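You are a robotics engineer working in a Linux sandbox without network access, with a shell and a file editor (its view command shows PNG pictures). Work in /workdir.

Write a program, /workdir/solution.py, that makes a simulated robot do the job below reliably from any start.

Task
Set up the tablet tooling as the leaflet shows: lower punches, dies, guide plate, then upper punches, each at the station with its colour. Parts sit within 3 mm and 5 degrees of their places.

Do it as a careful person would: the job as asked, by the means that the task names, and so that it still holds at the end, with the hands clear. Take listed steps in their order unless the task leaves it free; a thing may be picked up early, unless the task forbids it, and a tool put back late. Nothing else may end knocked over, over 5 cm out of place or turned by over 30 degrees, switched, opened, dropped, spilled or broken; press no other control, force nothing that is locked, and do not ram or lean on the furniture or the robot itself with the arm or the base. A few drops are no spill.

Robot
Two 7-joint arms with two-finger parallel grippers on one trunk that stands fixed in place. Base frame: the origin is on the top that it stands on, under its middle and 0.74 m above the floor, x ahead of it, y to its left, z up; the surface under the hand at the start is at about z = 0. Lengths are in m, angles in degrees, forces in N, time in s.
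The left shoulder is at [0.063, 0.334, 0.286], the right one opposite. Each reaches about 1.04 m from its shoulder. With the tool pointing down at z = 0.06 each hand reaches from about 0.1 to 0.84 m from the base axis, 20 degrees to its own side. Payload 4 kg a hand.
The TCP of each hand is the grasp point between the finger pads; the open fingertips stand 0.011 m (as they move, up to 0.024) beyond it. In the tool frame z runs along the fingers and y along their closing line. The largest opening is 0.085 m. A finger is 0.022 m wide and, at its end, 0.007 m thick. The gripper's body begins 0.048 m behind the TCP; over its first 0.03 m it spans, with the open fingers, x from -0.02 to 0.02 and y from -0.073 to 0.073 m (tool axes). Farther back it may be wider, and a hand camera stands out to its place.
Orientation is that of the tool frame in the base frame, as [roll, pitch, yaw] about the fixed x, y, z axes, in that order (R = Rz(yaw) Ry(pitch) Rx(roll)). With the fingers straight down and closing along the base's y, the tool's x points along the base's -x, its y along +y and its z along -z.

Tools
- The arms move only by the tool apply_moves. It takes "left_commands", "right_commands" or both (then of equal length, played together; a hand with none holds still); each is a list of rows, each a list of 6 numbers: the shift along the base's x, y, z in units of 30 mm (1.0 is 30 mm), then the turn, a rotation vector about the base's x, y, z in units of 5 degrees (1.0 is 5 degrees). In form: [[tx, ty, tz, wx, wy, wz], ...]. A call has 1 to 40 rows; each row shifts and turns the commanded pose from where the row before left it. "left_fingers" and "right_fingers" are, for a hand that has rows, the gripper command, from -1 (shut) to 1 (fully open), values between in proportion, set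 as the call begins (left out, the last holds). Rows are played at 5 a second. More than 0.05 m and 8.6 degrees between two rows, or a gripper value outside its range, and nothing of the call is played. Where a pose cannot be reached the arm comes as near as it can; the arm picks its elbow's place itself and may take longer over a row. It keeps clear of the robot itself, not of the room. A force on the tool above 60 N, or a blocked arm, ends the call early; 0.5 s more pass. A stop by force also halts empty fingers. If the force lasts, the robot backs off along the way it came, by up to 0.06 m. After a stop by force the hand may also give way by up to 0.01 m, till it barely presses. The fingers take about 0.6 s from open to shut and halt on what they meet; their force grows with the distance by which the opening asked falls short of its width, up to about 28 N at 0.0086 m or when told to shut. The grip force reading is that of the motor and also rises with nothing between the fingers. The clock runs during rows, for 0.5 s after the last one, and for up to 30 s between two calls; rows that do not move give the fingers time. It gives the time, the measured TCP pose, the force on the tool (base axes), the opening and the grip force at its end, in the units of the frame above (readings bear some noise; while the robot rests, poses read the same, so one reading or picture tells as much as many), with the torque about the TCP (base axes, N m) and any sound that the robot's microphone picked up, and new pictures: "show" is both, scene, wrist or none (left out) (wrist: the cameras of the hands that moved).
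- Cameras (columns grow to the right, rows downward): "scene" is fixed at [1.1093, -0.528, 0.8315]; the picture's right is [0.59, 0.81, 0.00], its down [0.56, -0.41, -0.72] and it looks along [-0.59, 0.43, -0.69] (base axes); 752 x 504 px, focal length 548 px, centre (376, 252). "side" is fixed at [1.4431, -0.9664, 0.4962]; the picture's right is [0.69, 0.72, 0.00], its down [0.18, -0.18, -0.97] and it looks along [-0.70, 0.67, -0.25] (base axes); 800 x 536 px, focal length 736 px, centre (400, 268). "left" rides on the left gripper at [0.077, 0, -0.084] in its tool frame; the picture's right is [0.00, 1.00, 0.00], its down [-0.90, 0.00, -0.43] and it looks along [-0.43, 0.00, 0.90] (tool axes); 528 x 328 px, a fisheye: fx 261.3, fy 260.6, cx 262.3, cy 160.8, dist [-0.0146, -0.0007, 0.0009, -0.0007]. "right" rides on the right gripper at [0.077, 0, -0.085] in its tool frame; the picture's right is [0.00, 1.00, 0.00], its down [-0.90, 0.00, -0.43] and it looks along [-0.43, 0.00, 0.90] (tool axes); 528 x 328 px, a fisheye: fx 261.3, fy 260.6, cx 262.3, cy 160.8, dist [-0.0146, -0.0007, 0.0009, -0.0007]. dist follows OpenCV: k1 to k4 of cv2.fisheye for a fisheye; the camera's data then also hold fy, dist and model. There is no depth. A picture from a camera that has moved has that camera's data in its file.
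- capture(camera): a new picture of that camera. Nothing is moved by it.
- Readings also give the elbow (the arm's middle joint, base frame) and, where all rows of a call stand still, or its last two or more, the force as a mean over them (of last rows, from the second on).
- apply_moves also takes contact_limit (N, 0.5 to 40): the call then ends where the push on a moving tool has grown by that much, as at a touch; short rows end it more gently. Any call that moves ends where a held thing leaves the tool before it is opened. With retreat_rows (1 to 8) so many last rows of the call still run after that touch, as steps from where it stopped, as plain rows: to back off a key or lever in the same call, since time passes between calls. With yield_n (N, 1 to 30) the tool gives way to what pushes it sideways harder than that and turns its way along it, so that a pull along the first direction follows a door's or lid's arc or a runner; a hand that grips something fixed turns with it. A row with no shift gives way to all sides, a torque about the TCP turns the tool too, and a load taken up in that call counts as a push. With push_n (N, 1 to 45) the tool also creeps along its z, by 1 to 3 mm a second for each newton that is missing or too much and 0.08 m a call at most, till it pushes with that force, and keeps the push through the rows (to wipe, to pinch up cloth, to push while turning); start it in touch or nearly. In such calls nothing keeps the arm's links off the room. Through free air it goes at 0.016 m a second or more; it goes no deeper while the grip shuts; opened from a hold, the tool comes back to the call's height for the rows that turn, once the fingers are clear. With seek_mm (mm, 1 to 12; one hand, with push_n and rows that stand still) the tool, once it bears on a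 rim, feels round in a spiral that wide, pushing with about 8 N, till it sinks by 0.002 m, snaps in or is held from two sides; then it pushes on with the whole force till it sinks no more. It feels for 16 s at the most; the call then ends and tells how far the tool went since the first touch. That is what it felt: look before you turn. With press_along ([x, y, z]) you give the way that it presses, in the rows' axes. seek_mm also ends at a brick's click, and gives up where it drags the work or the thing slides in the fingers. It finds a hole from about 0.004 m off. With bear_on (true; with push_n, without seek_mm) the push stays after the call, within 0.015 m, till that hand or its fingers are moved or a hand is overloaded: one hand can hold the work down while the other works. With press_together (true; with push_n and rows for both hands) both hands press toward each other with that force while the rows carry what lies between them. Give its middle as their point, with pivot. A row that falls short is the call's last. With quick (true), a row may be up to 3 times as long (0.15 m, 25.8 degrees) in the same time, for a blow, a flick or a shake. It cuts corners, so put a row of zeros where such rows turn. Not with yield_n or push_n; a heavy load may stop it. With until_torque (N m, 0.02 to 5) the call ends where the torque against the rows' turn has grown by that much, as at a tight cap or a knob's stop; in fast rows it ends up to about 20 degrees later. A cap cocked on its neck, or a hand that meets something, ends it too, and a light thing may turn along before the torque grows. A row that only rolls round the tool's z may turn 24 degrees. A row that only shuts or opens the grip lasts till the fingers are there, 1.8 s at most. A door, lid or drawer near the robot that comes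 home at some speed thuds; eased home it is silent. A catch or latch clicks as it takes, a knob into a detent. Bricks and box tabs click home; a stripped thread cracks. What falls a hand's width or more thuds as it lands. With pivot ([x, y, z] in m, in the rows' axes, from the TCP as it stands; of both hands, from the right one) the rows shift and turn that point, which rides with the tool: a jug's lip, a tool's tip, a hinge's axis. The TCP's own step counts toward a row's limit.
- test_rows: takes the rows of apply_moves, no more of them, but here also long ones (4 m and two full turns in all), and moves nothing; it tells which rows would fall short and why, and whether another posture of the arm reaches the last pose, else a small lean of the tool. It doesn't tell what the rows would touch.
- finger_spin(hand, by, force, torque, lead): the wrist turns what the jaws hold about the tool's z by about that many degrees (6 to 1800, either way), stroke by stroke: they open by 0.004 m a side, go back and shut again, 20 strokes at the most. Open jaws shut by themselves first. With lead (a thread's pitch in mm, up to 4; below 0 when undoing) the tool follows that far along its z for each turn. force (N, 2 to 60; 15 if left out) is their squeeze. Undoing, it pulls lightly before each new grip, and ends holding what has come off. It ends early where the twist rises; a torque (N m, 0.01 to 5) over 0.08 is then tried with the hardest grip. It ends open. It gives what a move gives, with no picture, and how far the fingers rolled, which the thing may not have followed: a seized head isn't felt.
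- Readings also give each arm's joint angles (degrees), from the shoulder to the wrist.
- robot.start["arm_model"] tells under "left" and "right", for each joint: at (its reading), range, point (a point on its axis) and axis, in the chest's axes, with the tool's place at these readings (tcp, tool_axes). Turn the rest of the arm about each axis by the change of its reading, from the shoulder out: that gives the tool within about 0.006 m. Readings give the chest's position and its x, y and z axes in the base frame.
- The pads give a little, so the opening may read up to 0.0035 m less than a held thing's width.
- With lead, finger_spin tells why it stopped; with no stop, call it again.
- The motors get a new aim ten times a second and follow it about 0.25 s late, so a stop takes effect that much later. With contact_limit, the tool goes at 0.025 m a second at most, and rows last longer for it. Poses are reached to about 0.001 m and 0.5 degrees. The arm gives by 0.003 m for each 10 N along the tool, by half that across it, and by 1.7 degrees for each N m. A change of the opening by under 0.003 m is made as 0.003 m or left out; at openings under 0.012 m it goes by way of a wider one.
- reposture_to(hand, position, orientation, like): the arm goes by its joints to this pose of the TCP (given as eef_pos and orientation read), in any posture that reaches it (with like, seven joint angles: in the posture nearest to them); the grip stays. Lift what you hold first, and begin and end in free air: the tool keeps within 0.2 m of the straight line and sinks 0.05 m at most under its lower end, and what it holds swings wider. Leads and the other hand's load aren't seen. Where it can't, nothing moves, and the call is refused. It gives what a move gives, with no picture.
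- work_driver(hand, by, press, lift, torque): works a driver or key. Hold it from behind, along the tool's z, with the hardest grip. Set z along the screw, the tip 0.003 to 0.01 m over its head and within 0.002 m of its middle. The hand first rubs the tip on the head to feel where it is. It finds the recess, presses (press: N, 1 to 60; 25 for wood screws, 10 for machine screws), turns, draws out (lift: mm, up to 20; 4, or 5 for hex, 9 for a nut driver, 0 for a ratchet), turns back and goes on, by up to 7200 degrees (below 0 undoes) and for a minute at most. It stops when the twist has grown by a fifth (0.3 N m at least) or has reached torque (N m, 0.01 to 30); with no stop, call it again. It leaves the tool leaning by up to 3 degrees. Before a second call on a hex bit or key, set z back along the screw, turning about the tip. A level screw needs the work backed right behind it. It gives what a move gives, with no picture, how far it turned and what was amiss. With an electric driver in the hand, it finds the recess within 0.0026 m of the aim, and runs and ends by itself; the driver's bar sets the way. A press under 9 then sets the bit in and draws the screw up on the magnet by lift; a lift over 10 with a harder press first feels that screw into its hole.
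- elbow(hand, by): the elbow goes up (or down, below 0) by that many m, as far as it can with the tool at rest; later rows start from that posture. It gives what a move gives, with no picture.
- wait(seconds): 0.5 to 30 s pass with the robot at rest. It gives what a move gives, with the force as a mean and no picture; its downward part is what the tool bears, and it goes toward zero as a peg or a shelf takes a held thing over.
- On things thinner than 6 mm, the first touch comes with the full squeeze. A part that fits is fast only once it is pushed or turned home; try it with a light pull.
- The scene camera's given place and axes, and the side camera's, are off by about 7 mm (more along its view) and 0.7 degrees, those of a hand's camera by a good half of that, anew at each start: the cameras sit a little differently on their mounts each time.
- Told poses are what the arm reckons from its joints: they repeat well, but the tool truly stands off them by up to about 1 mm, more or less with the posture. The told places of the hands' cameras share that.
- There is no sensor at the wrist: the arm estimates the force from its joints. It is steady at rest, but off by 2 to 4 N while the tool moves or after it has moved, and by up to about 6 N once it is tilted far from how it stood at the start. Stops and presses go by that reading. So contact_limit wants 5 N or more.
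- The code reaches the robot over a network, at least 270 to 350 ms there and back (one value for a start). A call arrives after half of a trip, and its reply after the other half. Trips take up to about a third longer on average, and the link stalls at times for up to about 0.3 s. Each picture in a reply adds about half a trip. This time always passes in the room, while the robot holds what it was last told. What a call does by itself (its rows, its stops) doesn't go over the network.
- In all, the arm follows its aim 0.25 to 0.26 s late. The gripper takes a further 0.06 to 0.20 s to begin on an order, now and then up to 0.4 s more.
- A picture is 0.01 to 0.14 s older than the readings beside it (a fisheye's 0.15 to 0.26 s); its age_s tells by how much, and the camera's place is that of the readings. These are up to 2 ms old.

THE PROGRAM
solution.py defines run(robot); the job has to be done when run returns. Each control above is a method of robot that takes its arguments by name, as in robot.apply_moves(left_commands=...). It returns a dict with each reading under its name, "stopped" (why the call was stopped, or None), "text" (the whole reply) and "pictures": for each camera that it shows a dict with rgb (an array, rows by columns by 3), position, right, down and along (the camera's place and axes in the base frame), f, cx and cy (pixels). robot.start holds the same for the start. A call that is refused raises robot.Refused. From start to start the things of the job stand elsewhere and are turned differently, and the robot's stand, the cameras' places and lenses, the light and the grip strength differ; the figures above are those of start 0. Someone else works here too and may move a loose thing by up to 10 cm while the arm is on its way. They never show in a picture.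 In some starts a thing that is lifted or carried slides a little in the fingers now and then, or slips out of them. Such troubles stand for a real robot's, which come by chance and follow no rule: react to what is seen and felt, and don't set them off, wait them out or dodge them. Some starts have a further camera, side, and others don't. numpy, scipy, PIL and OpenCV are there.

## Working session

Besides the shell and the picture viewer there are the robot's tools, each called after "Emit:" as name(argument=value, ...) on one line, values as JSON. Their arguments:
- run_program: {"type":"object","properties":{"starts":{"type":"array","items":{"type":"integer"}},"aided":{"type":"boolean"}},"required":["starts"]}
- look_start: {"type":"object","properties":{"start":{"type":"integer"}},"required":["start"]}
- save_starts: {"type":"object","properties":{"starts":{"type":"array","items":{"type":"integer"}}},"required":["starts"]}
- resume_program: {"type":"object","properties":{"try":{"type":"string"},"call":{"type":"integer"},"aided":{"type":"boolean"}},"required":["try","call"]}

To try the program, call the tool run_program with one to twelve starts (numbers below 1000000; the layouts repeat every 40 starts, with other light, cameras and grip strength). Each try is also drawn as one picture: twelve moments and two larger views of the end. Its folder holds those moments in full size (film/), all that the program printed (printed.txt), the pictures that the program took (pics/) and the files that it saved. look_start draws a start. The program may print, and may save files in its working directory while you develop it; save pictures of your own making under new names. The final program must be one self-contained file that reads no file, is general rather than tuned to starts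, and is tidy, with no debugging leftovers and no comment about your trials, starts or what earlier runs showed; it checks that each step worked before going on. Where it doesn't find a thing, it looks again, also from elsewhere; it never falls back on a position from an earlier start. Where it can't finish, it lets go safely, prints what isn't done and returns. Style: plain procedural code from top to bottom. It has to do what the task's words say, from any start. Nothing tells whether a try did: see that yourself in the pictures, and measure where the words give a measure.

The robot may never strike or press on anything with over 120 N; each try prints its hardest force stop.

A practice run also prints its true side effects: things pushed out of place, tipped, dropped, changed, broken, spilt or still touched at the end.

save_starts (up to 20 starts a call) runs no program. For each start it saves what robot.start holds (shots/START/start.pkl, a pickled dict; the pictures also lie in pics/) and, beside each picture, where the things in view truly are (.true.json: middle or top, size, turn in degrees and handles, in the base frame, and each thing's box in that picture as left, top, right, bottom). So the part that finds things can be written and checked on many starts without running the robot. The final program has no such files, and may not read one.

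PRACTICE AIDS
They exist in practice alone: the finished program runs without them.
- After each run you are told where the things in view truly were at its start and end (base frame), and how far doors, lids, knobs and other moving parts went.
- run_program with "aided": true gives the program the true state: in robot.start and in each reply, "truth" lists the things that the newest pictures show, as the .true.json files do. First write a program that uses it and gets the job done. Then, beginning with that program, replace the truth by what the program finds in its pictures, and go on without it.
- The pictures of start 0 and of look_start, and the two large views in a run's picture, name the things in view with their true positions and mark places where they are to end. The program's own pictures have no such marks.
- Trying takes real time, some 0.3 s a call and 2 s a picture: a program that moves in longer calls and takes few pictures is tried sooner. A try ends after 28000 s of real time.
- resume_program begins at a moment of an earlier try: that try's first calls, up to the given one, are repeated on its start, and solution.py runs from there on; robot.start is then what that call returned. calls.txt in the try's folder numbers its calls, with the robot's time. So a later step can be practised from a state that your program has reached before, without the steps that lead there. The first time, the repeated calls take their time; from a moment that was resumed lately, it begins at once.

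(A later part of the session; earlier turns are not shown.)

```bash
cd /workdir && cat src/a_base.py
```

```text
"""Sets up the tablet tooling: lower punches, dies, guide plate, then upper punches.

The hand cameras are calibrated on the coloured rings of the tooling head. Each part is
found by fitting its outline, taken with a grasp that is checked for reach and clearance,
measured again in the fingers, lowered to its seat and checked there. A part that lies on
its side is turned upright in the air and passed to the other hand.

Lengths are in metres and angles in degrees. A pose is a pair (position, rotation matrix).
A part's own frame has its origin in the middle of its foot and z along its axis.
"""
import functools
import itertools
from types import SimpleNamespace

import cv2
import numpy as np
from scipy.optimize import least_squares, linear_sum_assignment
from scipy.spatial.transform import Rotation

# ------------------------------------------------------------------------------ the kit

HANDS = ("left", "right")
HUES = {"red": 1.5, "yellow": 45.0, "green": 132.0, "blue": 224.0}
VIVIDNESS = {"red": 1.0, "yellow": 1.0, "green": 0.62, "blue": 0.85}
TIP_RADIUS = {"red": 0.004, "yellow": 0.005, "green": 0.006, "blue": 0.008}

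BOARD_TOP = 0.009
HEAD_TOP = 0.089
POST_TOP = 0.139
STATION_RADIUS = 0.038
RING_RADIUS = 0.0215
LOOSE_TOP = 0.104
SEAT_HEIGHT = {"lower punch": 0.021, "die": 0.075, "guide plate": 0.127, "upper punch": 0.091}

# Boxes in the kit's frame (origin under the head, x toward the board's front): low and high corner.
BOARD = ((-0.12, -0.38, -0.01), (0.16, 0.38, BOARD_TOP))
RACKS = (((0.058, -0.372, 0.0), (0.102, -0.178, 0.025)),
         ((-0.062, 0.146, 0.0), (-0.018, 0.359, 0.055)))

UP = np.array([0.0, 0.0, 1.0])
TOOL_DOWN = np.diag([-1.0, 1.0, -1.0])
FULL_OPENING = 0.085


class Unfinished(Exception):
    """The job cannot be carried on."""


class Mishap(Exception):
    """An attempt went wrong, and another may be made."""


class Slip(Mishap):
    """A part has left this hand's fingers."""

    def __init__(self, hand):
        super().__init__("it slipped out of the fingers")
        self.hand = hand


# ----------------------------------------------------------------------------- geometry

def turn(axis, degrees):
    """Rotation matrices about 'x', 'y' or 'z', one for each angle."""
    angle = np.radians(np.asarray(degrees, float))
    i, j, k = {"x": (1, 2, 0), "y": (2, 0, 1), "z": (0, 1, 2)}[axis]
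    matrix = np.zeros(angle.shape + (3, 3))
    matrix[..., i, i] = matrix[..., j, j] = np.cos(angle)
    matrix[..., j, i] = np.sin(angle)
    matrix[..., i, j] = -np.sin(angle)
    matrix[..., k, k] = 1.0
    return matrix


def spin(vector):
    """Rotation matrix of a rotation vector in radians."""
    return cv2.Rodrigues(np.asarray(vector, float))[0]


def unit(vectors):
    return vectors / (np.linalg.norm(vectors, axis=-1, keepdims=True) + 1e-12)


def around(degrees):
    """Level unit vectors at these bearings."""
    return turn("z", degrees)[..., 0]


def compose(outer, inner):
    return outer[0] + outer[1] @ inner[0], outer[1] @ inner[1]


def invert(pose):
    return -pose[1].T @ pose[0], pose[1].T


def place(pose, points):
    return pose[0] + np.asarray(points) @ pose[1].T


def raised(pose, height):
    return pose[0] + height * UP, pose[1]


def tilt_of(pose):
    return np.degrees(np.arccos(np.clip(pose[1][2, 2], -1.0, 1.0)))


def frame_along(axis):
    """The least rotation that takes z to this axis."""
    return Rotation.align_vectors([axis], [UP])[0].as_matrix()


# ------------------------------------------------------------------------------- solids

def box(pose, low, high):
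    low, high = np.array(low, float), np.array(high, float)
    return place(pose, (low + high) / 2), pose[1], abs(high - low) / 2, False


def cylinder(pose, radius, foot, top):
    return place(pose, (foot + top) / 2 * UP), pose[1], np.array([radius, radius, (top - foot) / 2]), True


def distance_to(solids, points):
    """Signed distance from each point to the nearest of these solids."""
    nearest = np.ones(points.shape[:-1])
    flat = points.reshape(-1, 3)
    if not len(flat):
        return nearest
    low, high = flat.min(0) - 0.04, flat.max(0) + 0.04
    for centre, axes, half, is_round in solids:
        extent = abs(axes) @ half
        if np.any(centre + extent < low) or np.any(centre - extent > high):
            continue
        x, y, z = abs(axes.T @ (flat - centre).T)
        if is_round:
            x = np.hypot(x, y) - half[0]
            y = np.minimum(x, 0.0)
        else:
            x, y = x - half[0], y - half[1]
        z = z - half[2]
        outside = np.sqrt(np.maximum(x, 0) ** 2 + np.maximum(y, 0) ** 2 + np.maximum(z, 0) ** 2)
        inside = np.minimum(np.maximum(x if is_round else np.maximum(x, y), z), 0.0)
        nearest = np.minimum(nearest, (outside + inside).reshape(nearest.shape))
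    return nearest


def fingertip(opening):
    """How far the fingertips stand beyond the TCP at this opening."""
    return np.sqrt(0.0575 ** 2 - (opening / 2 - 0.0055) ** 2) - 0.033


def finger_boxes(opening):
    tip, inner = fingertip(opening), opening / 2
    return [((-x, side * inner, tip - back), (x, side * (inner + thick), tip - front))
            for side in (-1, 1) for x, thick, front, back in ((0.011, 0.007, 0.0, 0.006), (0.011, 0.0145, 0.006, 0.04))]


def body_boxes(opening):
    tip, inner = fingertip(opening), opening / 2
    widest = 0.062 + 0.16 * opening
    knuckles = [((-0.018, side * (inner - 0.002), tip - 0.06), (0.018, side * (inner + 0.035), tip - 0.042))
                for side in (-1, 1)]
    return knuckles + [((-0.02, -widest, -0.095), (0.02, widest, -0.046)),
                       ((-0.056, -0.04, -0.125), (0.04, 0.04, -0.08)),
                       ((0.04, -0.015, -0.125), (0.099, 0.015, -0.079)),
                       ((-0.047, -0.047, -0.36), (0.047, 0.047, -0.125)),
                       ((0.047, -0.047, -0.2), (0.082, 0.047, -0.145))]


def hand_solids(pose, opening):
    return [box(pose, *corners) for corners in finger_boxes(opening) + body_boxes(opening)]


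def skin(boxes, spacing):
    """Points on the faces of these boxes."""
    points = []
    for low, high in boxes:
        lines = [np.linspace(a, b, int(np.ceil(abs(b - a) / spacing)) + 1) for a, b in zip(low, high)]
        grid = np.stack(np.meshgrid(*lines, indexing="ij"), -1)
        on_face = np.ones(grid.shape[:3], bool)
        on_face[1:-1, 1:-1, 1:-1] = False
        points.append(grid[on_face])
    return np.vstack(points)


@functools.cache
def hand_points(opening):
    """Points on the hand in the tool frame, and the extra room that each of them needs."""
    fingers = skin(finger_boxes(opening), 0.006)
    knuckles = skin(body_boxes(opening)[:3], 0.013)
    body = skin(body_boxes(opening)[3:], 0.025)
    room = np.repeat([0.0, 0.003, 0.008], [len(fingers), len(knuckles), len(body)])
    return np.vstack([fingers, knuckles, body]), room


def clearance(solids, positions, rotations, points, room=0.0):
    """For each tool pose, the least gap between these tool-frame points and the solids."""
    cloud = positions[:, None] + points @ np.swapaxes(rotations, 1, 2)
    return (distance_to(solids, cloud) - room).min(1)


def ground_solids(job):
    table = box((np.zeros(3), np.eye(3)), (-2, -2, -1), (2, 2, 0))
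    return [table] + ([box(job.kit, *BOARD)] if job.kit else [])


def kit_solids(job):
    head = [cylinder(job.kit, 0.072, 0.0, 0.03), cylinder(job.kit, 0.064, 0.0, HEAD_TOP),
            cylinder(job.kit, 0.014, HEAD_TOP, POST_TOP)]
    return head + [box(job.kit, *rack) for rack in RACKS]


def leaflet_room(job):
    """The wedge behind the board in which the leaflet's stand may be. It ends behind any part that is seen there."""
    if not job.kit:
        return [box((np.zeros(3), np.eye(3)), (-1, -1, 0), (1.5, 1, 0.265))]
    middles = [place(invert(job.kit), middle_of(part)) for part in job.parts if part.pose]
    solids = [box(job.kit, (-0.45, -0.35, 0.0), (-0.3, 0.35, 0.27))]
    for y in np.arange(-0.3, 0.31, 0.1):
        foot = min([-0.135] + [at[0] - 0.035 for at in middles if abs(at[1] - y) < 0.14 and at[2] < 0.06])
        solids.append(box(compose(job.kit, (np.array([foot, y, 0.0]), turn("y", -32))), (-0.02, -0.05, 0.0), (0.0, 0.05, 0.315)))
    return solids


def middle_of(part):
    return place(part.pose, part.length / 2 * UP)


def part_solids(part, pose):
    return [cylinder(pose, *piece) for piece in part.bulk]


def part_points(part):
    """Points on a part's surface in its own frame."""
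    return np.vstack([radius * around(np.arange(0, 360, 20)) + height * UP for radius, foot, top in part.bulk
                      for height in np.linspace(foot, top, 2 + int((top - foot) / 0.012))])


def other_hand_solids(job, hand):
    other = other_hand(hand)
    return hand_solids(tool_pose(job, other), job.reading[other + "_width"])


def standing_solids(job, skip=None):
    """Everything but the hands that stands above the table and the board."""
    solids = leaflet_room(job) + (kit_solids(job) if job.kit else [])
    for part in job.parts:
        if part is not skip and part.pose:
            solids += part_solids(part, part.pose)
    for arm in job.arms.values():
        solids.append(cylinder((arm.shoulder * [1, 1, 0], np.eye(3)), 0.065, 0.0, arm.shoulder[2] + 0.07))
    return solids


def obstacles(job, hand):
    """Everything that this hand and its load have to keep clear of as things stand."""
    return standing_solids(job, job.held[hand]) + other_hand_solids(job, hand) + ground_solids(job)


# --------------------------------------------------------------------------------- arms

def other_hand(hand):
    return HANDS[1 - HANDS.index(hand)]


def read_arm(start, hand):
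    model = start["arm_model"][hand]
    points = np.array(model["point"] + [model["tcp"]])
    lengths = np.linalg.norm(points[[3, 5, 7]] - points[[1, 3, 5]], axis=1)
    shoulder = np.array([points[0, 0], points[0, 1], points[1, 2]]) + start["chest position"]
    return SimpleNamespace(shoulder=shoulder, lengths=lengths, mirror=-np.sign(model["axis"][0][2]))


def forward(arm, joints):
    """Tool positions and rotations for rows of joint angles."""
    q = np.moveaxis(np.asarray(joints, float), -1, 0)
    upper = turn("z", -arm.mirror * q[0]) @ turn("y", q[1])
    fore = upper @ turn("z", arm.mirror * q[2]) @ turn("y", q[3])
    tool = fore @ turn("z", arm.mirror * q[4]) @ turn("y", q[5]) @ turn("z", arm.mirror * q[6] + 180)
    return arm.shoulder + sum(length * link[..., 2] for length, link in zip(arm.lengths, (upper, fore, tool))), tool


def inverse(arm, positions, rotations):
    """Elbow-up joint angles for these tool poses, and their margin to the limits (below 0: out of reach)."""
    upper, fore, tool = arm.lengths
    wrist = positions - tool * rotations[..., 2] - arm.shoulder
    bearing = np.degrees(np.arctan2(wrist[..., 1], wrist[..., 0]))
    bend = np.arccos(np.clip(((wrist ** 2).sum(-1) - upper ** 2 - fore ** 2) / (2 * upper * fore), -1, 1))
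    pitch = np.degrees(np.arctan2(np.hypot(wrist[..., 0], wrist[..., 1]), wrist[..., 2])
                       - np.arctan2(fore * np.sin(bend), upper + fore * np.cos(bend)))
    bend = np.degrees(bend)
    rest = np.swapaxes(turn("z", bearing) @ turn("y", pitch + bend), -1, -2) @ rotations @ turn("z", 180)
    roll = np.degrees(np.arctan2(rest[..., 1, 2], rest[..., 0, 2]))
    flex = np.degrees(np.arccos(np.clip(rest[..., 2, 2], -1, 1)))
    twist = np.degrees(np.arctan2(rest[..., 2, 1], -rest[..., 2, 0]))
    joints = np.stack([-arm.mirror * bearing, pitch, 0 * pitch, bend, arm.mirror * roll, flex, arm.mirror * twist], -1)
    margin = np.min([130 - abs(bearing), bend - 20, 141 - bend, 150 - abs(roll), flex - 18, 113 - flex,
                     168 - abs(twist)], axis=0)
    return joints, margin


def joints_of(job, hand):
    return np.array(job.reading[hand + "_joint angles"])


def tool_pose(job, hand):
    rotation = Rotation.from_euler("xyz", job.reading[hand + "_orientation"], degrees=True).as_matrix()
    return np.array(job.reading[hand + "_eef_pos"]), rotation


# ------------------------------------------------------------------------------- motion

def take_reading(job, reading):
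    job.reading = reading
    for hand, part in job.held.items():
        if part:
            part.pose = compose(tool_pose(job, hand), job.in_hand[hand])
            if "held thing left" in (reading["stopped"] or "") or reading[hand + "_width"] < job.grip_width[hand] - 0.004:
                job.held[hand], job.commanded[hand] = None, tool_pose(job, hand)
                raise Slip(hand)


def roll_pitch_yaw(rotation):
    yaw = np.degrees(np.arctan2(rotation[1, 0], rotation[0, 0]))
    rest = turn("z", -yaw) @ rotation
    return [float(np.degrees(np.arctan2(-rest[1, 2], rest[1, 1]))),
            float(np.degrees(np.arctan2(-rest[2, 0], rest[0, 0]))), float(yaw)]


def reposture(job, hand, joints, pose=None, splits=2):
    """Goes by the joints to this posture, in halves if the whole way is refused."""
    pose = pose or forward(job.arms[hand], joints)
    try:
        take_reading(job, job.robot.reposture_to(hand=hand, position=pose[0].tolist(),
                                                 orientation=roll_pitch_yaw(pose[1]), like=joints.tolist()))
    except job.robot.Refused:
        return (splits > 0 and reposture(job, hand, (joints_of(job, hand) + joints) / 2, None, splits - 1)
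                and reposture(job, hand, joints, pose, splits - 1))
    arrived = not job.reading["stopped"] and np.linalg.norm(tool_pose(job, hand)[0] - pose[0]) < 0.004
    job.commanded[hand] = pose if arrived else tool_pose(job, hand)
    return arrived


def travel(job, hand, pose):
    """Takes the tool through free air to this pose, arching over whatever is in the way."""
    arm = job.arms[hand]
    start, (goal, margin) = joints_of(job, hand), inverse(arm, *pose)
    if margin < -6:
        return False
    points, room = hand_points(job.reading[hand + "_width"])
    if job.held[hand]:
        load = place(job.in_hand[hand], part_points(job.held[hand]))
        points, room = np.vstack([points, load]), np.r_[room, np.zeros(len(load))]
    solids = obstacles(job, hand)
    wanted = min(0.025, 0.85 * clearance(solids, *forward(arm, [start, goal]), points, room).min())
    lift = np.array([0, -1.0, 0, 0, 0, 0, 0])
    routes = [[goal]] + [[(start + goal) / 2 + by * lift, goal] for by in (5, 10, 16)]
    routes += [[start + by * lift, goal + by * lift, goal] for by in (8, 16, 26)]
    gaps = []
    for route in routes:
        legs = [np.linspace(a, b, 3 + int(abs(b - a)[:4].max() / 1.5 + abs(b - a)[4:].max() / 8))[1:]
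                for a, b in itertools.pairwise([start] + route)]
        gaps.append(clearance(solids, *forward(arm, np.vstack(legs)), points, room).min())
        if gaps[-1] >= wanted:
            break
    if max(gaps) < min(wanted, 0.004):
        return False
    *stops, goal = routes[int(np.argmax(gaps))]
    return all(reposture(job, hand, stop) for stop in stops) and reposture(job, hand, goal, pose)


def slide(job, hand, pose, speed=0.1, **options):
    """Moves the tool straight to this pose. Tells whether it got there unstopped."""
    start = job.commanded[hand]
    shift = pose[0] - start[0]
    twist = Rotation.from_matrix(pose[1] @ start[1].T).as_rotvec(degrees=True)
    count = int(np.clip(np.ceil(max(np.linalg.norm(shift) * 5 / speed, np.linalg.norm(twist) / 4)), 1, 39))
    rows = [(np.r_[shift / 0.03, twist / 5] / count).tolist()] * count + [[0.0] * 6]
    take_reading(job, job.robot.apply_moves(**{hand + "_commands": rows}, **options))
    reached = tool_pose(job, hand)[0]
    if not job.reading["stopped"] and np.linalg.norm(reached - pose[0]) < 0.004:
        job.commanded[hand] = pose
        return True
    share = (reached - start[0]) @ shift / (shift @ shift + 1e-12)
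    job.commanded[hand] = start[0] + share * shift, spin(np.radians(twist) * np.clip(share, 0, 1)) @ start[1]
    return False


def set_fingers(job, hand, opening):
    """Drives the fingers to this opening and gives the opening that they came to."""
    order = float(np.clip(2 * opening / FULL_OPENING - 1, -1, 1))
    take_reading(job, job.robot.apply_moves(**{hand + "_commands": [[0.0] * 6] * 4, hand + "_fingers": order}))
    return job.reading[hand + "_width"]


def park(job, hand):
    """Puts the hand high on its own side, out of the other's way."""
    arm = job.arms[hand]
    bearing = arm.mirror * 28
    pose = arm.shoulder * [1, 1, 0] + 0.36 * around(bearing) + 0.4 * UP, turn("z", bearing + 180) @ TOOL_DOWN
    return np.linalg.norm(tool_pose(job, hand)[0] - pose[0]) < 0.01 or travel(job, hand, pose)
```

```bash
cd /workdir && cat src/b_see.py
```

```text
# ----------------------------------------------------------------------------- pictures

CAMERA_IN_TOOL = np.array([0.077, 0.0, -0.0845])
CAMERA_SLANT = 25.5


def make_view(picture, hand=None):
    """A picture with its camera, its brightness and the strength of each of the four colours."""
    rgb = picture["rgb"].astype(np.float32)
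    red, green, blue = np.moveaxis(rgb, 2, 0)
    warm, limy = red - (green + blue) / 2, (green - blue) * np.sqrt(0.75)
    maps = {"grey": rgb.mean(2) / 255, "black": 0.4 * np.log(275 / (rgb.max(2) + 20))}
    for colour, hue in HUES.items():
        cos, sin, _ = around(hue)
        maps[colour] = ((warm * cos + limy * sin - 1.2 * abs(limy * cos - warm * sin))
                        / (rgb.max(2) + 25) / VIVIDNESS[colour]).astype(np.float32)
    left, _, right = np.linalg.svd(np.column_stack([picture["right"], picture["down"], picture["along"]]))
    told = np.array(picture["position"], float), left @ right
    return SimpleNamespace(hand=hand, maps=maps, told=told, camera=told, near=[], lens=picture.get("dist"),
                           focal=np.array([picture["f"], picture.get("fy", picture["f"])]),
                           centre=np.array([picture["cx"], picture["cy"]]))


def photograph(job, hand):
    view = make_view(job.robot.capture(camera=hand)["pictures"][hand], hand)
    view.camera = compose(view.told, job.mount[hand])
    view.near = [solid for side in HANDS for solid in hand_solids(tool_pose(job, side), job.reading[side + "_width"])
                 if distance_to([solid], view.camera[0][None])[0] > 0.02]
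    return view


def project(view, points):
    x, y, z = np.moveaxis((points - view.camera[0]) @ view.camera[1], -1, 0)
    if view.lens is None:
        scale = 1 / np.maximum(z, 1e-3)
    else:
        off_axis = np.hypot(x, y) + 1e-12
        angle = np.arctan2(off_axis, z)
        scale = angle * np.polyval(np.r_[view.lens[::-1], 1.0], angle ** 2) / off_axis
    return np.stack([x * scale, y * scale], -1) * view.focal + view.centre


def rays(view, pixels):
    """Directions in the base frame that a hand camera sees at these pixels."""
    flat = (pixels - view.centre) / view.focal
    bent = angle = np.linalg.norm(flat, axis=-1, keepdims=True)
    for _ in range(4):
        angle = bent / np.polyval(np.r_[view.lens[::-1], 1.0], angle ** 2)
    return np.concatenate([unit(flat) * np.sin(angle), np.cos(angle)], -1) @ view.camera[1].T


def in_frame(view, pixels, border=5):
    height, width = view.maps["grey"].shape
    inside = np.all((pixels > border) & (pixels < [width - border, height - border]), axis=-1)
    return inside & (np.linalg.norm(pixels - view.centre, axis=-1) < 0.53 * width - border)


def sample(image, pixels, smooth=cv2.INTER_CUBIC):
    return cv2.remap(image, pixels.astype(np.float32), None, smooth) if pixels.size else pixels[..., 0]


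def hidden(eye, points, solids):
    """Which of these points the solids hide from the eye."""
    if not solids:
        return np.zeros(len(points), bool)
    centres, axes, halves, is_round = (np.array(column) for column in zip(*solids))
    halves = halves[:, None] - 0.0005
    origins, ways = (eye - centres)[:, None] @ axes, (points - eye) @ axes + 1e-12
    enter = ((-np.sign(ways) * halves - origins) / ways).max(2)
    leave = ((np.sign(ways) * halves - origins) / ways).min(2)
    squared = (ways[..., :2] ** 2).sum(2)
    closest = -(origins * ways)[..., :2].sum(2) / squared
    chord = np.sqrt((closest ** 2 - ((origins[..., :2] ** 2).sum(2) - halves[..., 0] ** 2) / squared).clip(0))
    enter[is_round] = np.maximum(enter, closest - chord)[is_round]
    leave[is_round] = np.minimum(leave, closest + chord)[is_round]
    return np.any(np.maximum(enter, 0) < np.minimum(leave, 1), axis=0)


def circle(centre, radius, count):
    """Points of a level circle, with their tangents and outward directions."""
    outward = around(np.arange(count) * 360 / count)
    return centre + radius * outward, np.cross(UP, outward), outward


def edge_normals(view, points, tangents, outwards):
    """Pixels of these outline points, the outward normals there and how squarely each edge is seen."""
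    pixels, along, out = project(view, np.stack([points, points + 1e-4 * tangents, points + 1e-4 * outwards]))
    normals = unit((along - pixels)[:, ::-1] * [1, -1])
    facing = ((out - pixels) * normals).sum(1) * np.linalg.norm(points - view.camera[0], axis=1) / (1e-4 * view.focal[0])
    return pixels, normals * np.where(facing < 0, -1, 1)[:, None], abs(facing)


def find_edges(image, pixels, normals, reach, signed=True):
    """Looks along each normal for the place where the image falls off. Gives offsets and strengths."""
    steps = np.arange(-reach - 1.5, reach + 1.6, 0.5)
    profile = sample(image, pixels[:, None] + steps[:, None] * normals[:, None])
    fall = profile[:, :-4] - profile[:, 4:]
    fall = fall if signed else abs(fall)
    steps = steps[2:-2]
    peak = np.zeros(fall.shape, bool)
    peak[:, 1:-1] = (fall[:, 1:-1] >= fall[:, :-2]) & (fall[:, 1:-1] > fall[:, 2:])
    best = np.argmax(np.where(peak, fall * (1 - 0.4 * (steps / (reach + 0.5)) ** 2), -1), axis=1)
    rows, middle = np.arange(len(best)), np.clip(best, 1, len(steps) - 2)
    before, at, after = fall[rows, middle - 1], fall[rows, middle], fall[rows, middle + 1]
    offsets = steps[middle] + 0.25 * (before - after) / np.minimum(before - 2 * at + after, -1e-6)
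    return offsets, np.where(peak[rows, best], at, 0.0)


def look(job, hand, target, distance=0.22, bearing=None, slant=28.0, unlike=()):
    """Takes a picture of the target from about this bearing and slant, or from another side than the given views."""
    options = np.array(list(itertools.product(np.arange(0, 360, 20), (-35, -18, 0, 15, 30), (-22, -11, 0, 11),
                                              (distance, distance + 0.04, distance + 0.09))))
    yaw, lean, off_axis, reach = options.T
    rotations = turn("z", yaw) @ turn("y", lean) @ TOOL_DOWN
    sight = (rotations @ turn("y", -CAMERA_SLANT - off_axis))[..., 2]
    eyes = target - reach[:, None] * sight
    positions = eyes - rotations @ CAMERA_IN_TOOL
    joints, margin = inverse(job.arms[hand], positions, rotations)
    cost = (abs(np.degrees(np.arccos(-sight[:, 2])) - slant) / 10 + abs(off_axis) / 30 + (reach - distance) * 25
            + abs(joints - joints_of(job, hand)).max(1) / 70 + 100 * (margin < 0))
    if bearing is not None:
        cost += np.linalg.norm(unit(-sight * [1, 1, 0]) - around(bearing), axis=1) * 3
    for view in unlike:
        cost += 12 * np.maximum(0, 0.55 - np.linalg.norm(sight - unit(target - view.camera[0]), axis=1))
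    solids = obstacles(job, hand)
    cover = (kit_solids(job) if job.kit else []) + other_hand_solids(job, hand)
    cover = [solid for solid in cover if distance_to([solid], target[None])[0] > 0.002]
    patch = target + 0.01 * around(np.arange(0, 360, 60))
    best = np.argsort(cost)[:160]
    cost[best] += 100 * (clearance(solids, positions[best], rotations[best], *hand_points(FULL_OPENING)) < 0.02)
    cost[best] += [4 * hidden(eye, patch, cover).mean() for eye in eyes[best]]
    for index in best[np.argsort(cost[best])][:4]:
        if cost[index] < 100 and travel(job, hand, (positions[index], rotations[index])):
            return [photograph(job, hand)]
    return []


# ----------------------------------------------------------------------------- the head

def spot_square(views, height, colours, ring, beside, without=()):
    """Finds four marks that stand like the stations at this height. Each has the colour at the radii of
    ring and lacks it at those of beside. Gives the match, their middle, the first one's bearing and their colours."""
    step = 0.003
    grid = np.stack(np.meshgrid(np.arange(0.05, 0.95, step), np.arange(-0.7, 0.75, step), [height],
                                indexing="ij"), -1)[:, :, 0]
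    radius = np.hypot(*np.mgrid[-10:11, -10:11]) * step
    ring, beside = (sum((low <= radius) & (radius < high) for low, high in radii) for radii in (ring, beside))
    kernel = (ring / ring.sum() - beside / beside.sum()).astype(np.float32)
    allowed = distance_to(without, grid) > 0.03
    best = 0.0, None, None, None
    for view in views:
        pixels = project(view, grid)
        marks = np.stack([cv2.filter2D(sample(view.maps[colour].clip(0), pixels, cv2.INTER_LINEAR), -1, kernel)
                          for colour in colours])
        marks = np.sqrt(marks.clip(0, 0.4)) * in_frame(view, pixels, 14)
        for bearing in range(0, 90, 5):
            shifts = np.round(around(bearing + np.arange(4) * 90)[:, :2] * STATION_RADIUS / step).astype(int)
            corners = np.stack([np.roll(marks, -shift, (1, 2)) for shift in shifts])
            match = np.minimum(corners.max(0).mean(0), corners.max(1).mean(0)) ** 2 * allowed
            cell = np.unravel_index(np.argmax(match), match.shape)
            if match[cell] > best[0]:
                order = linear_sum_assignment(-corners[:, :, cell[0], cell[1]])[1]
                best = match[cell], grid[cell], bearing, [colours[k] for k in order]
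    return best


def spot_head(views):
    """The head's middle, the bearing of its first station and the colours in turn, roughly; or None."""
    match, *found = spot_square(views, HEAD_TOP, list(HUES), [(0.016, 0.022)], [(0, 0.011), (0.026, 0.03)])
    return found if match > 0.07 else None


def station_centres(middle, bearing):
    return middle + STATION_RADIUS * around(bearing + np.arange(4) * 90)


def calibrate(views, middle, bearing, colours):
    """Fits the head's rings in one hand's views, together with that camera's seat on its mount.

    Gives the mount's correction, the head's middle and bearing, and the share of the rings that matched.
    """
    def unpack(values):
        return (values[:3] * [0.003, 0.003, 0.007], spin(values[3:6] * 0.006)), middle + values[6:9] * [0.03, 0.03, 0.0003], \
            bearing + values[9] * 15

    def ring_points(values):
        mount, centre, angle = unpack(values)
        for view in views:
            view.camera = compose(view.told, mount)
        return [circle(station, RING_RADIUS, 36) for station in station_centres(centre, angle)], centre

    def misfit(values, edges, scale):
        rings = ring_points(values)[0]
        misses = np.concatenate([((project(view, rings[k][0][seen]) - pixels) * normals).sum(1)
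                                 for view, k, seen, pixels, normals in edges])
        return np.r_[misses / (1 + (misses / scale) ** 2) ** 0.25, 3 * values]

    values, matched = np.zeros(10), 0.0
    for reach in (12, 8, 5, 3, 2):
        rings, centre = ring_points(values)
        post = [cylinder((centre, np.eye(3)), 0.016, 0.0, POST_TOP - HEAD_TOP)]
        edges, expected = [], 0
        for view, k in itertools.product(views, range(4)):
            pixels, normals, _ = edge_normals(view, *rings[k])
            offsets, strength = find_edges(view.maps[colours[k]], pixels, normals, reach)
            visible = in_frame(view, pixels) & ~hidden(view.camera[0], rings[k][0], post + view.near)
            seen = visible & (strength > 0.12)
            expected += visible.sum()
            edges.append((view, k, seen, (pixels + offsets[:, None] * normals)[seen], normals[seen]))
        fit = least_squares(misfit, values, args=(edges, reach / 4), max_nfev=15)
        values, matched = fit.x, (abs(fit.fun[:-10]) < 0.6).sum() / max(expected, 1)
    ring_points(values)
    return *unpack(values), matched


def orient_kit(views, middle, bearing):
    """The kit's frame: of the four ways round, the one with white racks where they belong."""
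    def whiteness(kit):
        tops = [place(kit, np.linspace((x, low[1], high[2]), (x, high[1], high[2]), 12)[1:-1])
                for low, high in RACKS for x in (low[0] + 0.006, high[0] - 0.006)]
        bare = place(kit, [(x, y, BOARD_TOP) for x in (-0.1, 0.14) for y in np.linspace(-0.35, 0.35, 15)])
        contrast = 0.0
        for points, sign in [(top, 0.25) for top in tops] + [(bare, -1)]:
            pixels = [(view, project(view, points)) for view in views]
            shades = np.concatenate([sample(view.maps["grey"], at[None])[0][in_frame(view, at)] for view, at in pixels])
            contrast += sign * (shades.mean() if len(shades) else 0.4)
        return contrast

    return max(((middle * [1, 1, 0], turn("z", bearing + 45 + quarter)) for quarter in range(0, 360, 90)), key=whiteness)


def find_head(job):
    """Finds the head, calibrates both cameras on it and notes where each arm reckons its stations to be."""
    views = [make_view(picture) for name, picture in job.robot.start["pictures"].items() if name != "side"]
    found = spot_head(views)
    for hand, x in itertools.product(HANDS, (0.5, 0.65, 0.35)):
        if found:
            break
        park(job, other_hand(hand))
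        views += look(job, hand, np.array([x, job.arms[hand].mirror * 0.15, 0.0]), 0.45, slant=10)
        found = spot_head(views)
    if not found:
        raise Unfinished("the tooling head was not found")
    job.kit = orient_kit(views, *found[:2])
    for hand in HANDS:
        park(job, hand)
    survey = []
    for hand in HANDS:
        toward = found[0] - job.arms[hand].shoulder
        outward = np.degrees(np.arctan2(toward[1], toward[0]))
        shots, beside = [], []
        for sides in (((-120, 0.22, 25), (-45, 0.3, 5), (10, 0.21, 25), (70, 0.28, 20), (130, 0.22, 30)),
                      ((90, 0.26, 25), (-20, 0.24, 10), (-90, 0.3, 25))):
            for side, distance, slant in sides:
                shots += look(job, hand, found[0], distance, outward + side, slant)
            found = spot_head(shots) or found
            job.kit = orient_kit(shots + survey, *found[:2])
            beside = beside or survey_side(job, hand)
            job.mount[hand], middle, bearing, matched = calibrate(shots + beside, *found)
            if matched > 0.65 and len(shots) > 3:
                break
        else:
            raise Unfinished("the head's rings could not be measured")
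        found = middle, bearing, found[2]
        survey += shots + beside
        job.kit = orient_kit(survey, middle, bearing)
        job.stations[hand] = dict(zip(found[2], station_centres(middle, bearing)), middle=middle)
        park(job, hand)
    return survey


def survey_side(job, hand):
    """Pictures of this hand's half of the board and the table round it."""
    side = np.sign(job.kit[1][1, 1]) * job.arms[hand].mirror
    views = []
    for x, y in ((-0.03, 0.2), (0.12, 0.2), (0.12, 0.37), (-0.04, 0.37), (0.04, 0.29)):
        views += look(job, hand, place(job.kit, (x, side * y, 0.0)), 0.3, slant=22, unlike=views[-1:])
    return views
```

```bash
cd /workdir && cat src/c_parts.py
```

```text
# ---------------------------------------------------------------------------- the parts

FAIR_MATCH, GOOD_MATCH = 0.42, 0.62


def make_part(kind, colour):
    """A part's shape. The section runs round it from the middle of its foot to the middle of its top, in rows of
    height, radius (mm) and whether the stretch that follows is coloured; bulk is the same as a few cylinders."""
    tip = TIP_RADIUS.get(colour, 0) * 1000
    section, bulk, band = {
        "lower punch": ([(0, 0, 0), (0, 9.2, 0), (21.8, 9.9, 1), (40.2, 9.9, 0), (45.5, 9.3, 0), (52, tip, 0),
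                         (70, tip - 0.6, 0), (70, 0, 0)], [(9.8, 0, 49), (tip, 49, 70)], 31),
        "die": ([(0, 0, 0), (0, 10.5, 1), (0, 13.4, 0), (0, 14.6, 0), (5.7, 15, 1), (16.6, 15, 0), (22, 14.4, 0),
                 (22, 13.4, 1), (22, 10.5, 0), (22, 0, 0)], [(15, 0, 22)], 13),
        "guide plate": ([(0, 0, 0), (0, 56, 0), (16, 55.7, 0), (16, 16, 1), (38, 15, 1), (38, 0, 0)],
                        [(56, 0, 16), (16, 16, 38)], 16),
        "upper punch": ([(0, 0, 0), (0, tip - 0.4, 0), (17, tip, 0), (24, 9.2, 0), (58.4, 9.7, 1), (74.6, 9.7, 0),
                         (78, 9.4, 0), (83, 8, 0), (88, 8, 0), (88, 12.5, 0), (95, 11.7, 0), (95, 7, 1), (95, 0, 0)],
                        [(tip, 0, 20), (9.8, 20, 87), (12.5, 87, 95)], 66.5)}[kind]
    section = np.array(section, float)
    return SimpleNamespace(kind=kind, colour=colour, name=kind if colour == "black" else f"{colour} {kind}",
                           section=section[:, :2] / 1000, painted=section[:-1, 2] > 0, bulk=np.array(bulk) / 1000,
                           length=section[-1, 0] / 1000, band=band / 1000 * UP, pose=None, seated=False, attempts=0)


def outline(part, eye):
    """The edges that a part shows to this eye, in its own frame. Gives their points, their tangents (as long as
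    the piece of edge), their outward directions, and the width of the colour that ends there (0 at bare metal)."""
    stretch = np.diff(part.section, axis=0)
    lengths, (rise, spread) = np.linalg.norm(stretch, axis=1), unit(stretch).T
    widths = lengths * part.painted
    pieces = []
    for k, (height, radius) in enumerate(part.section[1:-1]):
        rim, tangents, radial = circle(height * UP, radius, 12 + int(radius * 1200))
        below, above = (((rise[j] * radial - spread[j] * UP) * (eye - rim)).sum(1) > 0 for j in (k, k + 1))
        convex = spread[k] * rise[k + 1] - rise[k] * spread[k + 1] > 0.01
        for j, i, front, beyond in ((k, k + 1, below, above), (k + 1, k, above, below)):
            shown = front & np.where(beyond, widths[j] > 0 and not widths[i], convex)
            outward = (i - j) * (spread[j] * radial + rise[j] * UP)
            pieces.append((rim[shown], tangents[shown] * 2 * np.pi * radius / len(rim), outward[shown], widths[j]))
    for j in np.flatnonzero(rise > 0.5):
        count = int(lengths[j] / 0.003) + 1
        heights, radii = (part.section[j] + (np.arange(count)[:, None] + 0.5) / count * stretch[j]).T
        cosine = (radii[0] + spread[j] / rise[j] * (eye[2] - heights[0])) / (np.hypot(*eye[:2]) + 1e-9)
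        for side in (-1, 1) if abs(cosine) < 0.95 else ():
            radial = around(np.degrees(np.arctan2(eye[1], eye[0]) + side * np.arccos(cosine)))
            points = radii[:, None] * radial + heights[:, None] * UP
            pieces.append((points, 0 * points + (stretch[j, 1] * radial + stretch[j, 0] * UP) / count,
                           0 * points + rise[j] * radial - spread[j] * UP, radii[0] * part.painted[j]))
    if part.kind == "guide plate":
        for hole in station_centres(part.section[2, 0] * UP, 0):
            rim, tangents, radial = circle(hole, 0.01, 24)
            shown = radial @ unit(eye - hole) > -0.2
            pieces.append((rim[shown], tangents[shown] * 0.0027, radial[shown], 0.01))
    points, tangents, outwards = (np.vstack(column) for column in list(zip(*pieces))[:3])
    widths = np.concatenate([np.full(len(piece[0]), piece[3]) for piece in pieces])
    lines = points[:, None] + np.arange(0.002, 0.08, 0.003)[:, None] * unit(eye - points)[:, None]
    body = np.interp(lines[..., 2], *part.section[1:-1].T, left=0, right=0)
    free = np.all(np.hypot(lines[..., 0], lines[..., 1]) > body - 0.0005, axis=1)
    return points[free], tangents[free], outwards[free], widths[free]


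def trace(part, pose, view, solids, reach):
    """Looks in one view, within this reach in metres, for the edges of a part at this pose."""
    eye = view.camera[0]
    local, tangents, outwards, widths = outline(part, place(invert(pose), eye))
    points, tangents = place(pose, local), tangents @ pose[1].T
    pixels, normals, facing = edge_normals(view, points, unit(tangents), outwards @ pose[1].T)
    scale = view.focal[0] / np.linalg.norm(place(pose, part.band) - eye)
    shown = in_frame(view, pixels) & ((widths == 0) | (widths * facing * scale > 2.0))
    shown[shown] = ~hidden(eye, points[shown], solids + view.near)
    coloured = widths > 0
    offsets, found = np.zeros(len(local)), np.zeros(len(local), bool)
    for chosen, image, least, signed in ((coloured, part.colour, 0.08, True), (~coloured, "grey", 0.03, False)):
        offsets_here, strength = find_edges(view.maps[image], pixels, normals, np.clip(reach * scale, 1.5, 12), signed)
        offsets[chosen], found[chosen] = offsets_here[chosen], strength[chosen] > least
    length = np.linalg.norm(project(view, points + tangents) - pixels, axis=1) * shown
    return SimpleNamespace(view=view, local=local, target=pixels + offsets[:, None] * normals, normals=normals,
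                           coloured=coloured, length=length, found=found & shown, slack=0.5 + 0.0005 * scale,
                           offsets=offsets)


def merit_of(traces):
    """How much of a part's outline was met, from 0 to 1."""
    merit = 0.0
    for coloured, weight in ((True, 0.6), (False, 0.4)):
        length = sum(t.length[t.coloured == coloured].sum() for t in traces)
        met = sum((t.length * t.found * np.exp(-0.5 * (t.offsets / t.slack) ** 2))[t.coloured == coloured].sum()
                  for t in traces)
        merit += weight * met / (length + 10)
    return merit


def fit_part(part, start, views, solids, doubt, reaches=(0.006, 0.003, 0.0015), frame=np.eye(3)):
    """Moves a part from this pose to where its edges lie in the views. Doubt is how far it may shift along
    and turn about the frame's axes. Gives the fit's merit and the pose."""
    pivot = place(start, part.band)
    doubt = np.r_[doubt[:3], np.radians(doubt[3:])]

    def moved(change):
        rotation = spin(frame @ (change * doubt)[3:]) @ start[1]
        return pivot + frame @ (change * doubt)[:3] - rotation @ part.band, rotation

    change = np.zeros(6)
    for reach in reaches:
        traces = [trace(part, moved(change), view, solids, reach) for view in views]
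        for _ in range(3):
            poses = [moved(change + step) for step in np.vstack([np.zeros(6), 0.01 * np.eye(6)])]
            normal, gradient = np.eye(6), change.copy()
            for t in traces:
                pixels = project(t.view, np.stack([place(pose, t.local[t.found]) for pose in poses]))
                misses = ((pixels - t.target[t.found]) * t.normals[t.found]).sum(2)
                slopes = (misses[1:] - misses[0]) / 0.01
                weights = (t.length * np.where(t.coloured, 0.5, 0.15))[t.found] / t.slack ** 2
                weights = weights / (1 + (misses[0] / (t.slack * reach / 0.002)) ** 2)
                normal += slopes * weights @ slopes.T
                gradient += slopes * weights @ misses[0]
            change = change - np.linalg.solve(normal, gradient)
    return merit_of([trace(part, moved(change), view, solids, 0.002) for view in views]), moved(change)


def colour_spots(job, views, colour, on_head):
    """Places where patches of this colour from two or more views meet, the best supported first."""
    eyes, sights, owners = [], [], []
    for number, view in enumerate(views):
        mask = (view.maps[colour] > (0.55 if colour == "black" else 0.2)).astype(np.uint8)
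        if colour == "black":
            mask = cv2.morphologyEx(mask, cv2.MORPH_OPEN, cv2.getStructuringElement(cv2.MORPH_ELLIPSE, (19, 19)))
        _, _, stats, middles = cv2.connectedComponentsWithStats(cv2.morphologyEx(mask, cv2.MORPH_CLOSE, np.ones((5, 5))))
        for sight in rays(view, middles[1:][(stats[1:, 4] > 8) & (stats[1:, 2:4].max(1) < 130)]):
            if sight[2] < -0.3:
                eyes.append(view.camera[0])
                sights.append(sight)
                owners.append(number)
    if not eyes:
        return []
    eyes, sights, owners = np.array(eyes), np.array(sights), np.array(owners)
    heights = np.arange(-0.009, 0.2 if on_head else 0.11, 0.003)[:, None]
    points = (eyes + ((heights - eyes[:, 2]) / sights[:, 2])[..., None] * sights).reshape(-1, 3)
    local = place(invert(job.kit), points)
    off_head = np.hypot(local[:, 0], local[:, 1]) > 0.078
    points = points[np.where(off_head, local[:, 2] < 0.11, on_head & (local[:, 2] > HEAD_TOP + 0.006))
                    & (local[:, 0] > -0.3 + 1.3 * local[:, 2]) & (abs(local[:, :2]) < [0.45, 0.75]).all(1)]
    gaps = ((points ** 2).sum(1)[:, None] - 2 * points @ eyes.T + (eyes ** 2).sum(1)
            - (points @ sights.T - (eyes * sights).sum(1)) ** 2)
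    votes = np.exp(-gaps / (2 * 0.006 ** 2)).astype(np.float32)
    spots = []
    while len(points) and len(spots) < 9:
        total = sum(votes[:, owners == number].max(1) for number in set(owners))
        best = np.argmax(total)
        if total[best] < 1.45:
            break
        spots.append(points[best])
        votes[:, votes[best] > 0.3] = 0
    return spots


def views_of(job, point, views):
    """The five nearest views that have this point in the open, by one hand if it has enough of them."""
    cover = [solid for solid in kit_solids(job) if distance_to([solid], point[None])[0] > 0.004]
    views = [view for view in views if in_frame(view, project(view, point), 12)
             and not hidden(view.camera[0], point[None], view.near + cover)[0]]
    views.sort(key=lambda view: np.linalg.norm(view.camera[0] - point))
    own = [view for view in views if view.hand == views[0].hand]
    return (own if len(own) > 2 else views)[:5]


def surroundings(job, part):
    """What may hide a part."""
    others = [other for other in job.parts if other is not part and other.pose]
    return kit_solids(job) + [solid for other in others for solid in part_solids(other, other.pose)]


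def floor_at(job, point):
    return BOARD_TOP * (distance_to([box(job.kit, *BOARD)], point[None] * [1, 1, 0])[0] < 0)


def refine(job, part, pose, views):
    """Fits a part from near this pose. One that stands upright is then set on its floor."""
    solids = surroundings(job, part)
    merit, pose = fit_part(part, pose, views, solids, (0.006,) * 3 + (10,) * 3, (0.005, 0.003, 0.0015))
    if part.kind == "die" and tilt_of(pose) > 90:
        pose = compose(pose, (part.length * UP, turn("x", 180)))
    floor = floor_at(job, pose[0])
    if tilt_of(pose) < {"die": 13, "guide plate": 2.5}.get(part.kind, 8) and abs(pose[0][2] - floor) < 0.0045:
        bearing = np.degrees(np.arctan2(pose[1][1, 0], pose[1][0, 0]))
        upright = place(pose, part.band) * [1, 1, 0] + floor * UP, turn("z", bearing)
        merit, pose = fit_part(part, upright, views, solids, (0.003, 0.003, 0.0002, 0.01, 0.01, 2), (0.003, 0.0015))
    return merit, pose


def best_match(job, part, poses, views):
    """The best fit of a part from any of these rough poses, as its merit and its pose."""
    solids = kit_solids(job)
    rough = [fit_part(part, pose, views[:3], solids, (0.006,) * 3 + (8,) * 3, (0.006,)) for pose in poses]
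    rough.sort(key=lambda fit: -fit[0])
    return max((refine(job, part, pose, views) for _, pose in rough[:3]), key=lambda fit: fit[0], default=(0.0, None))


def resting_poses(job, part, spot):
    """Rough poses of a punch or die that stands or lies on the board or table with its colour at this spot."""
    floor, poses = floor_at(job, spot), []
    if -0.03 < spot[2] - floor - part.band[2] < (0.04 if part.kind == "upper punch" else 0.02):
        poses.append((spot * [1, 1, 0] + floor * UP, np.eye(3)))
    if spot[2] < 0.045:
        spot = np.maximum(spot, [-9, -9, 0.015 if part.kind == "die" else floor + 0.008])
        for tilt, step in ((30, 60), (90, 30)) if part.kind == "die" else ((90, 18),):
            poses += [(spot - rotation @ part.band, rotation)
                      for rotation in turn("z", np.arange(0, 360, step)) @ turn("y", tilt)]
    return poses


def tumbled_poses(part, spot):
    """Rough poses of a part that has come to rest anyhow, with its colour at this spot."""
    tilts = {"guide plate": (0, 16, 34), "die": (0, 30, 60, 90)}.get(part.kind, (0, 22, 45, 68, 90, 112, 135, 180))
    rotations = [turn("z", bearing) @ turn("y", tilt) @ turn("z", roll - bearing) for tilt in tilts
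                 for bearing in np.linspace(0, 360, 1 + int(14 * np.sin(np.radians(tilt))), endpoint=False)
                 for roll in ((0, 22, 45, 68) if part.kind == "guide plate" else (0,))]
    colour = 0.03 * UP if part.kind == "guide plate" else part.band
    return [(spot - 0.003 * UP - rotation @ colour, rotation) for rotation in rotations]


def search(job, views, parts, tumbled=False):
    """Looks for these parts anywhere in the views, and notes the poses of those that are found."""
    for part in parts:
        part.pose = None
    for colour in [*HUES, "black"]:
        wanted = [part for part in parts if part.colour == colour]
        known = [place(part.pose, part.band) for part in job.parts if part.colour == colour and part.pose]
        fits = [[(0.0, None)] for _ in wanted]
        chosen = []
        for number, spot, poses in leads(job, views, wanted, tumbled) if wanted else ():
            near = views_of(job, spot, views)
            if len(near) < 2 or any(np.linalg.norm(spot - band) < 0.018 for band in known):
                continue
            merit, pose = best_match(job, wanted[number], poses, near)
            fits[number] += [(merit, pose)] if merit > FAIR_MATCH else []
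            chosen = max((choice for choice in itertools.product(*fits) if apart(wanted, choice, known)),
                         key=lambda choice: sum(merit for merit, _ in choice))
            if number == len(wanted) - 1 and all(merit > GOOD_MATCH for merit, _ in chosen):
                break
        for part, (merit, pose) in zip(wanted, chosen):
            part.pose, part.merit = pose, merit


def leads(job, views, parts, tumbled):
    """Spots at which one of these parts of a colour may be, with its number and its rough poses; the likely ones first."""
    if parts[0].kind == "guide plate":
        match, middle, bearing, _ = spot_square(views, 0.024, ["black"], [(0, 0.008)], [(0.012, 0.017)], kit_solids(job))
        if match > 0.15:
            yield 0, middle, [(middle - parts[0].band, turn("z", bearing))]
    else:
        for spot, (number, part) in itertools.product(colour_spots(job, views, parts[0].colour, False), enumerate(parts)):
            yield number, spot, resting_poses(job, part, spot)
    if tumbled:
        for spot, (number, part) in itertools.product(colour_spots(job, views, parts[0].colour, True)[:5], enumerate(parts)):
            yield number, spot, tumbled_poses(part, spot)


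def apart(parts, fits, known):
    """Whether these fits claim different patches of colour."""
    bands = known + [place(pose, part.band) for part, (_, pose) in zip(parts, fits) if pose]
    return all(np.linalg.norm(a - b) > 0.015 for a, b in itertools.combinations(bands, 2))
```

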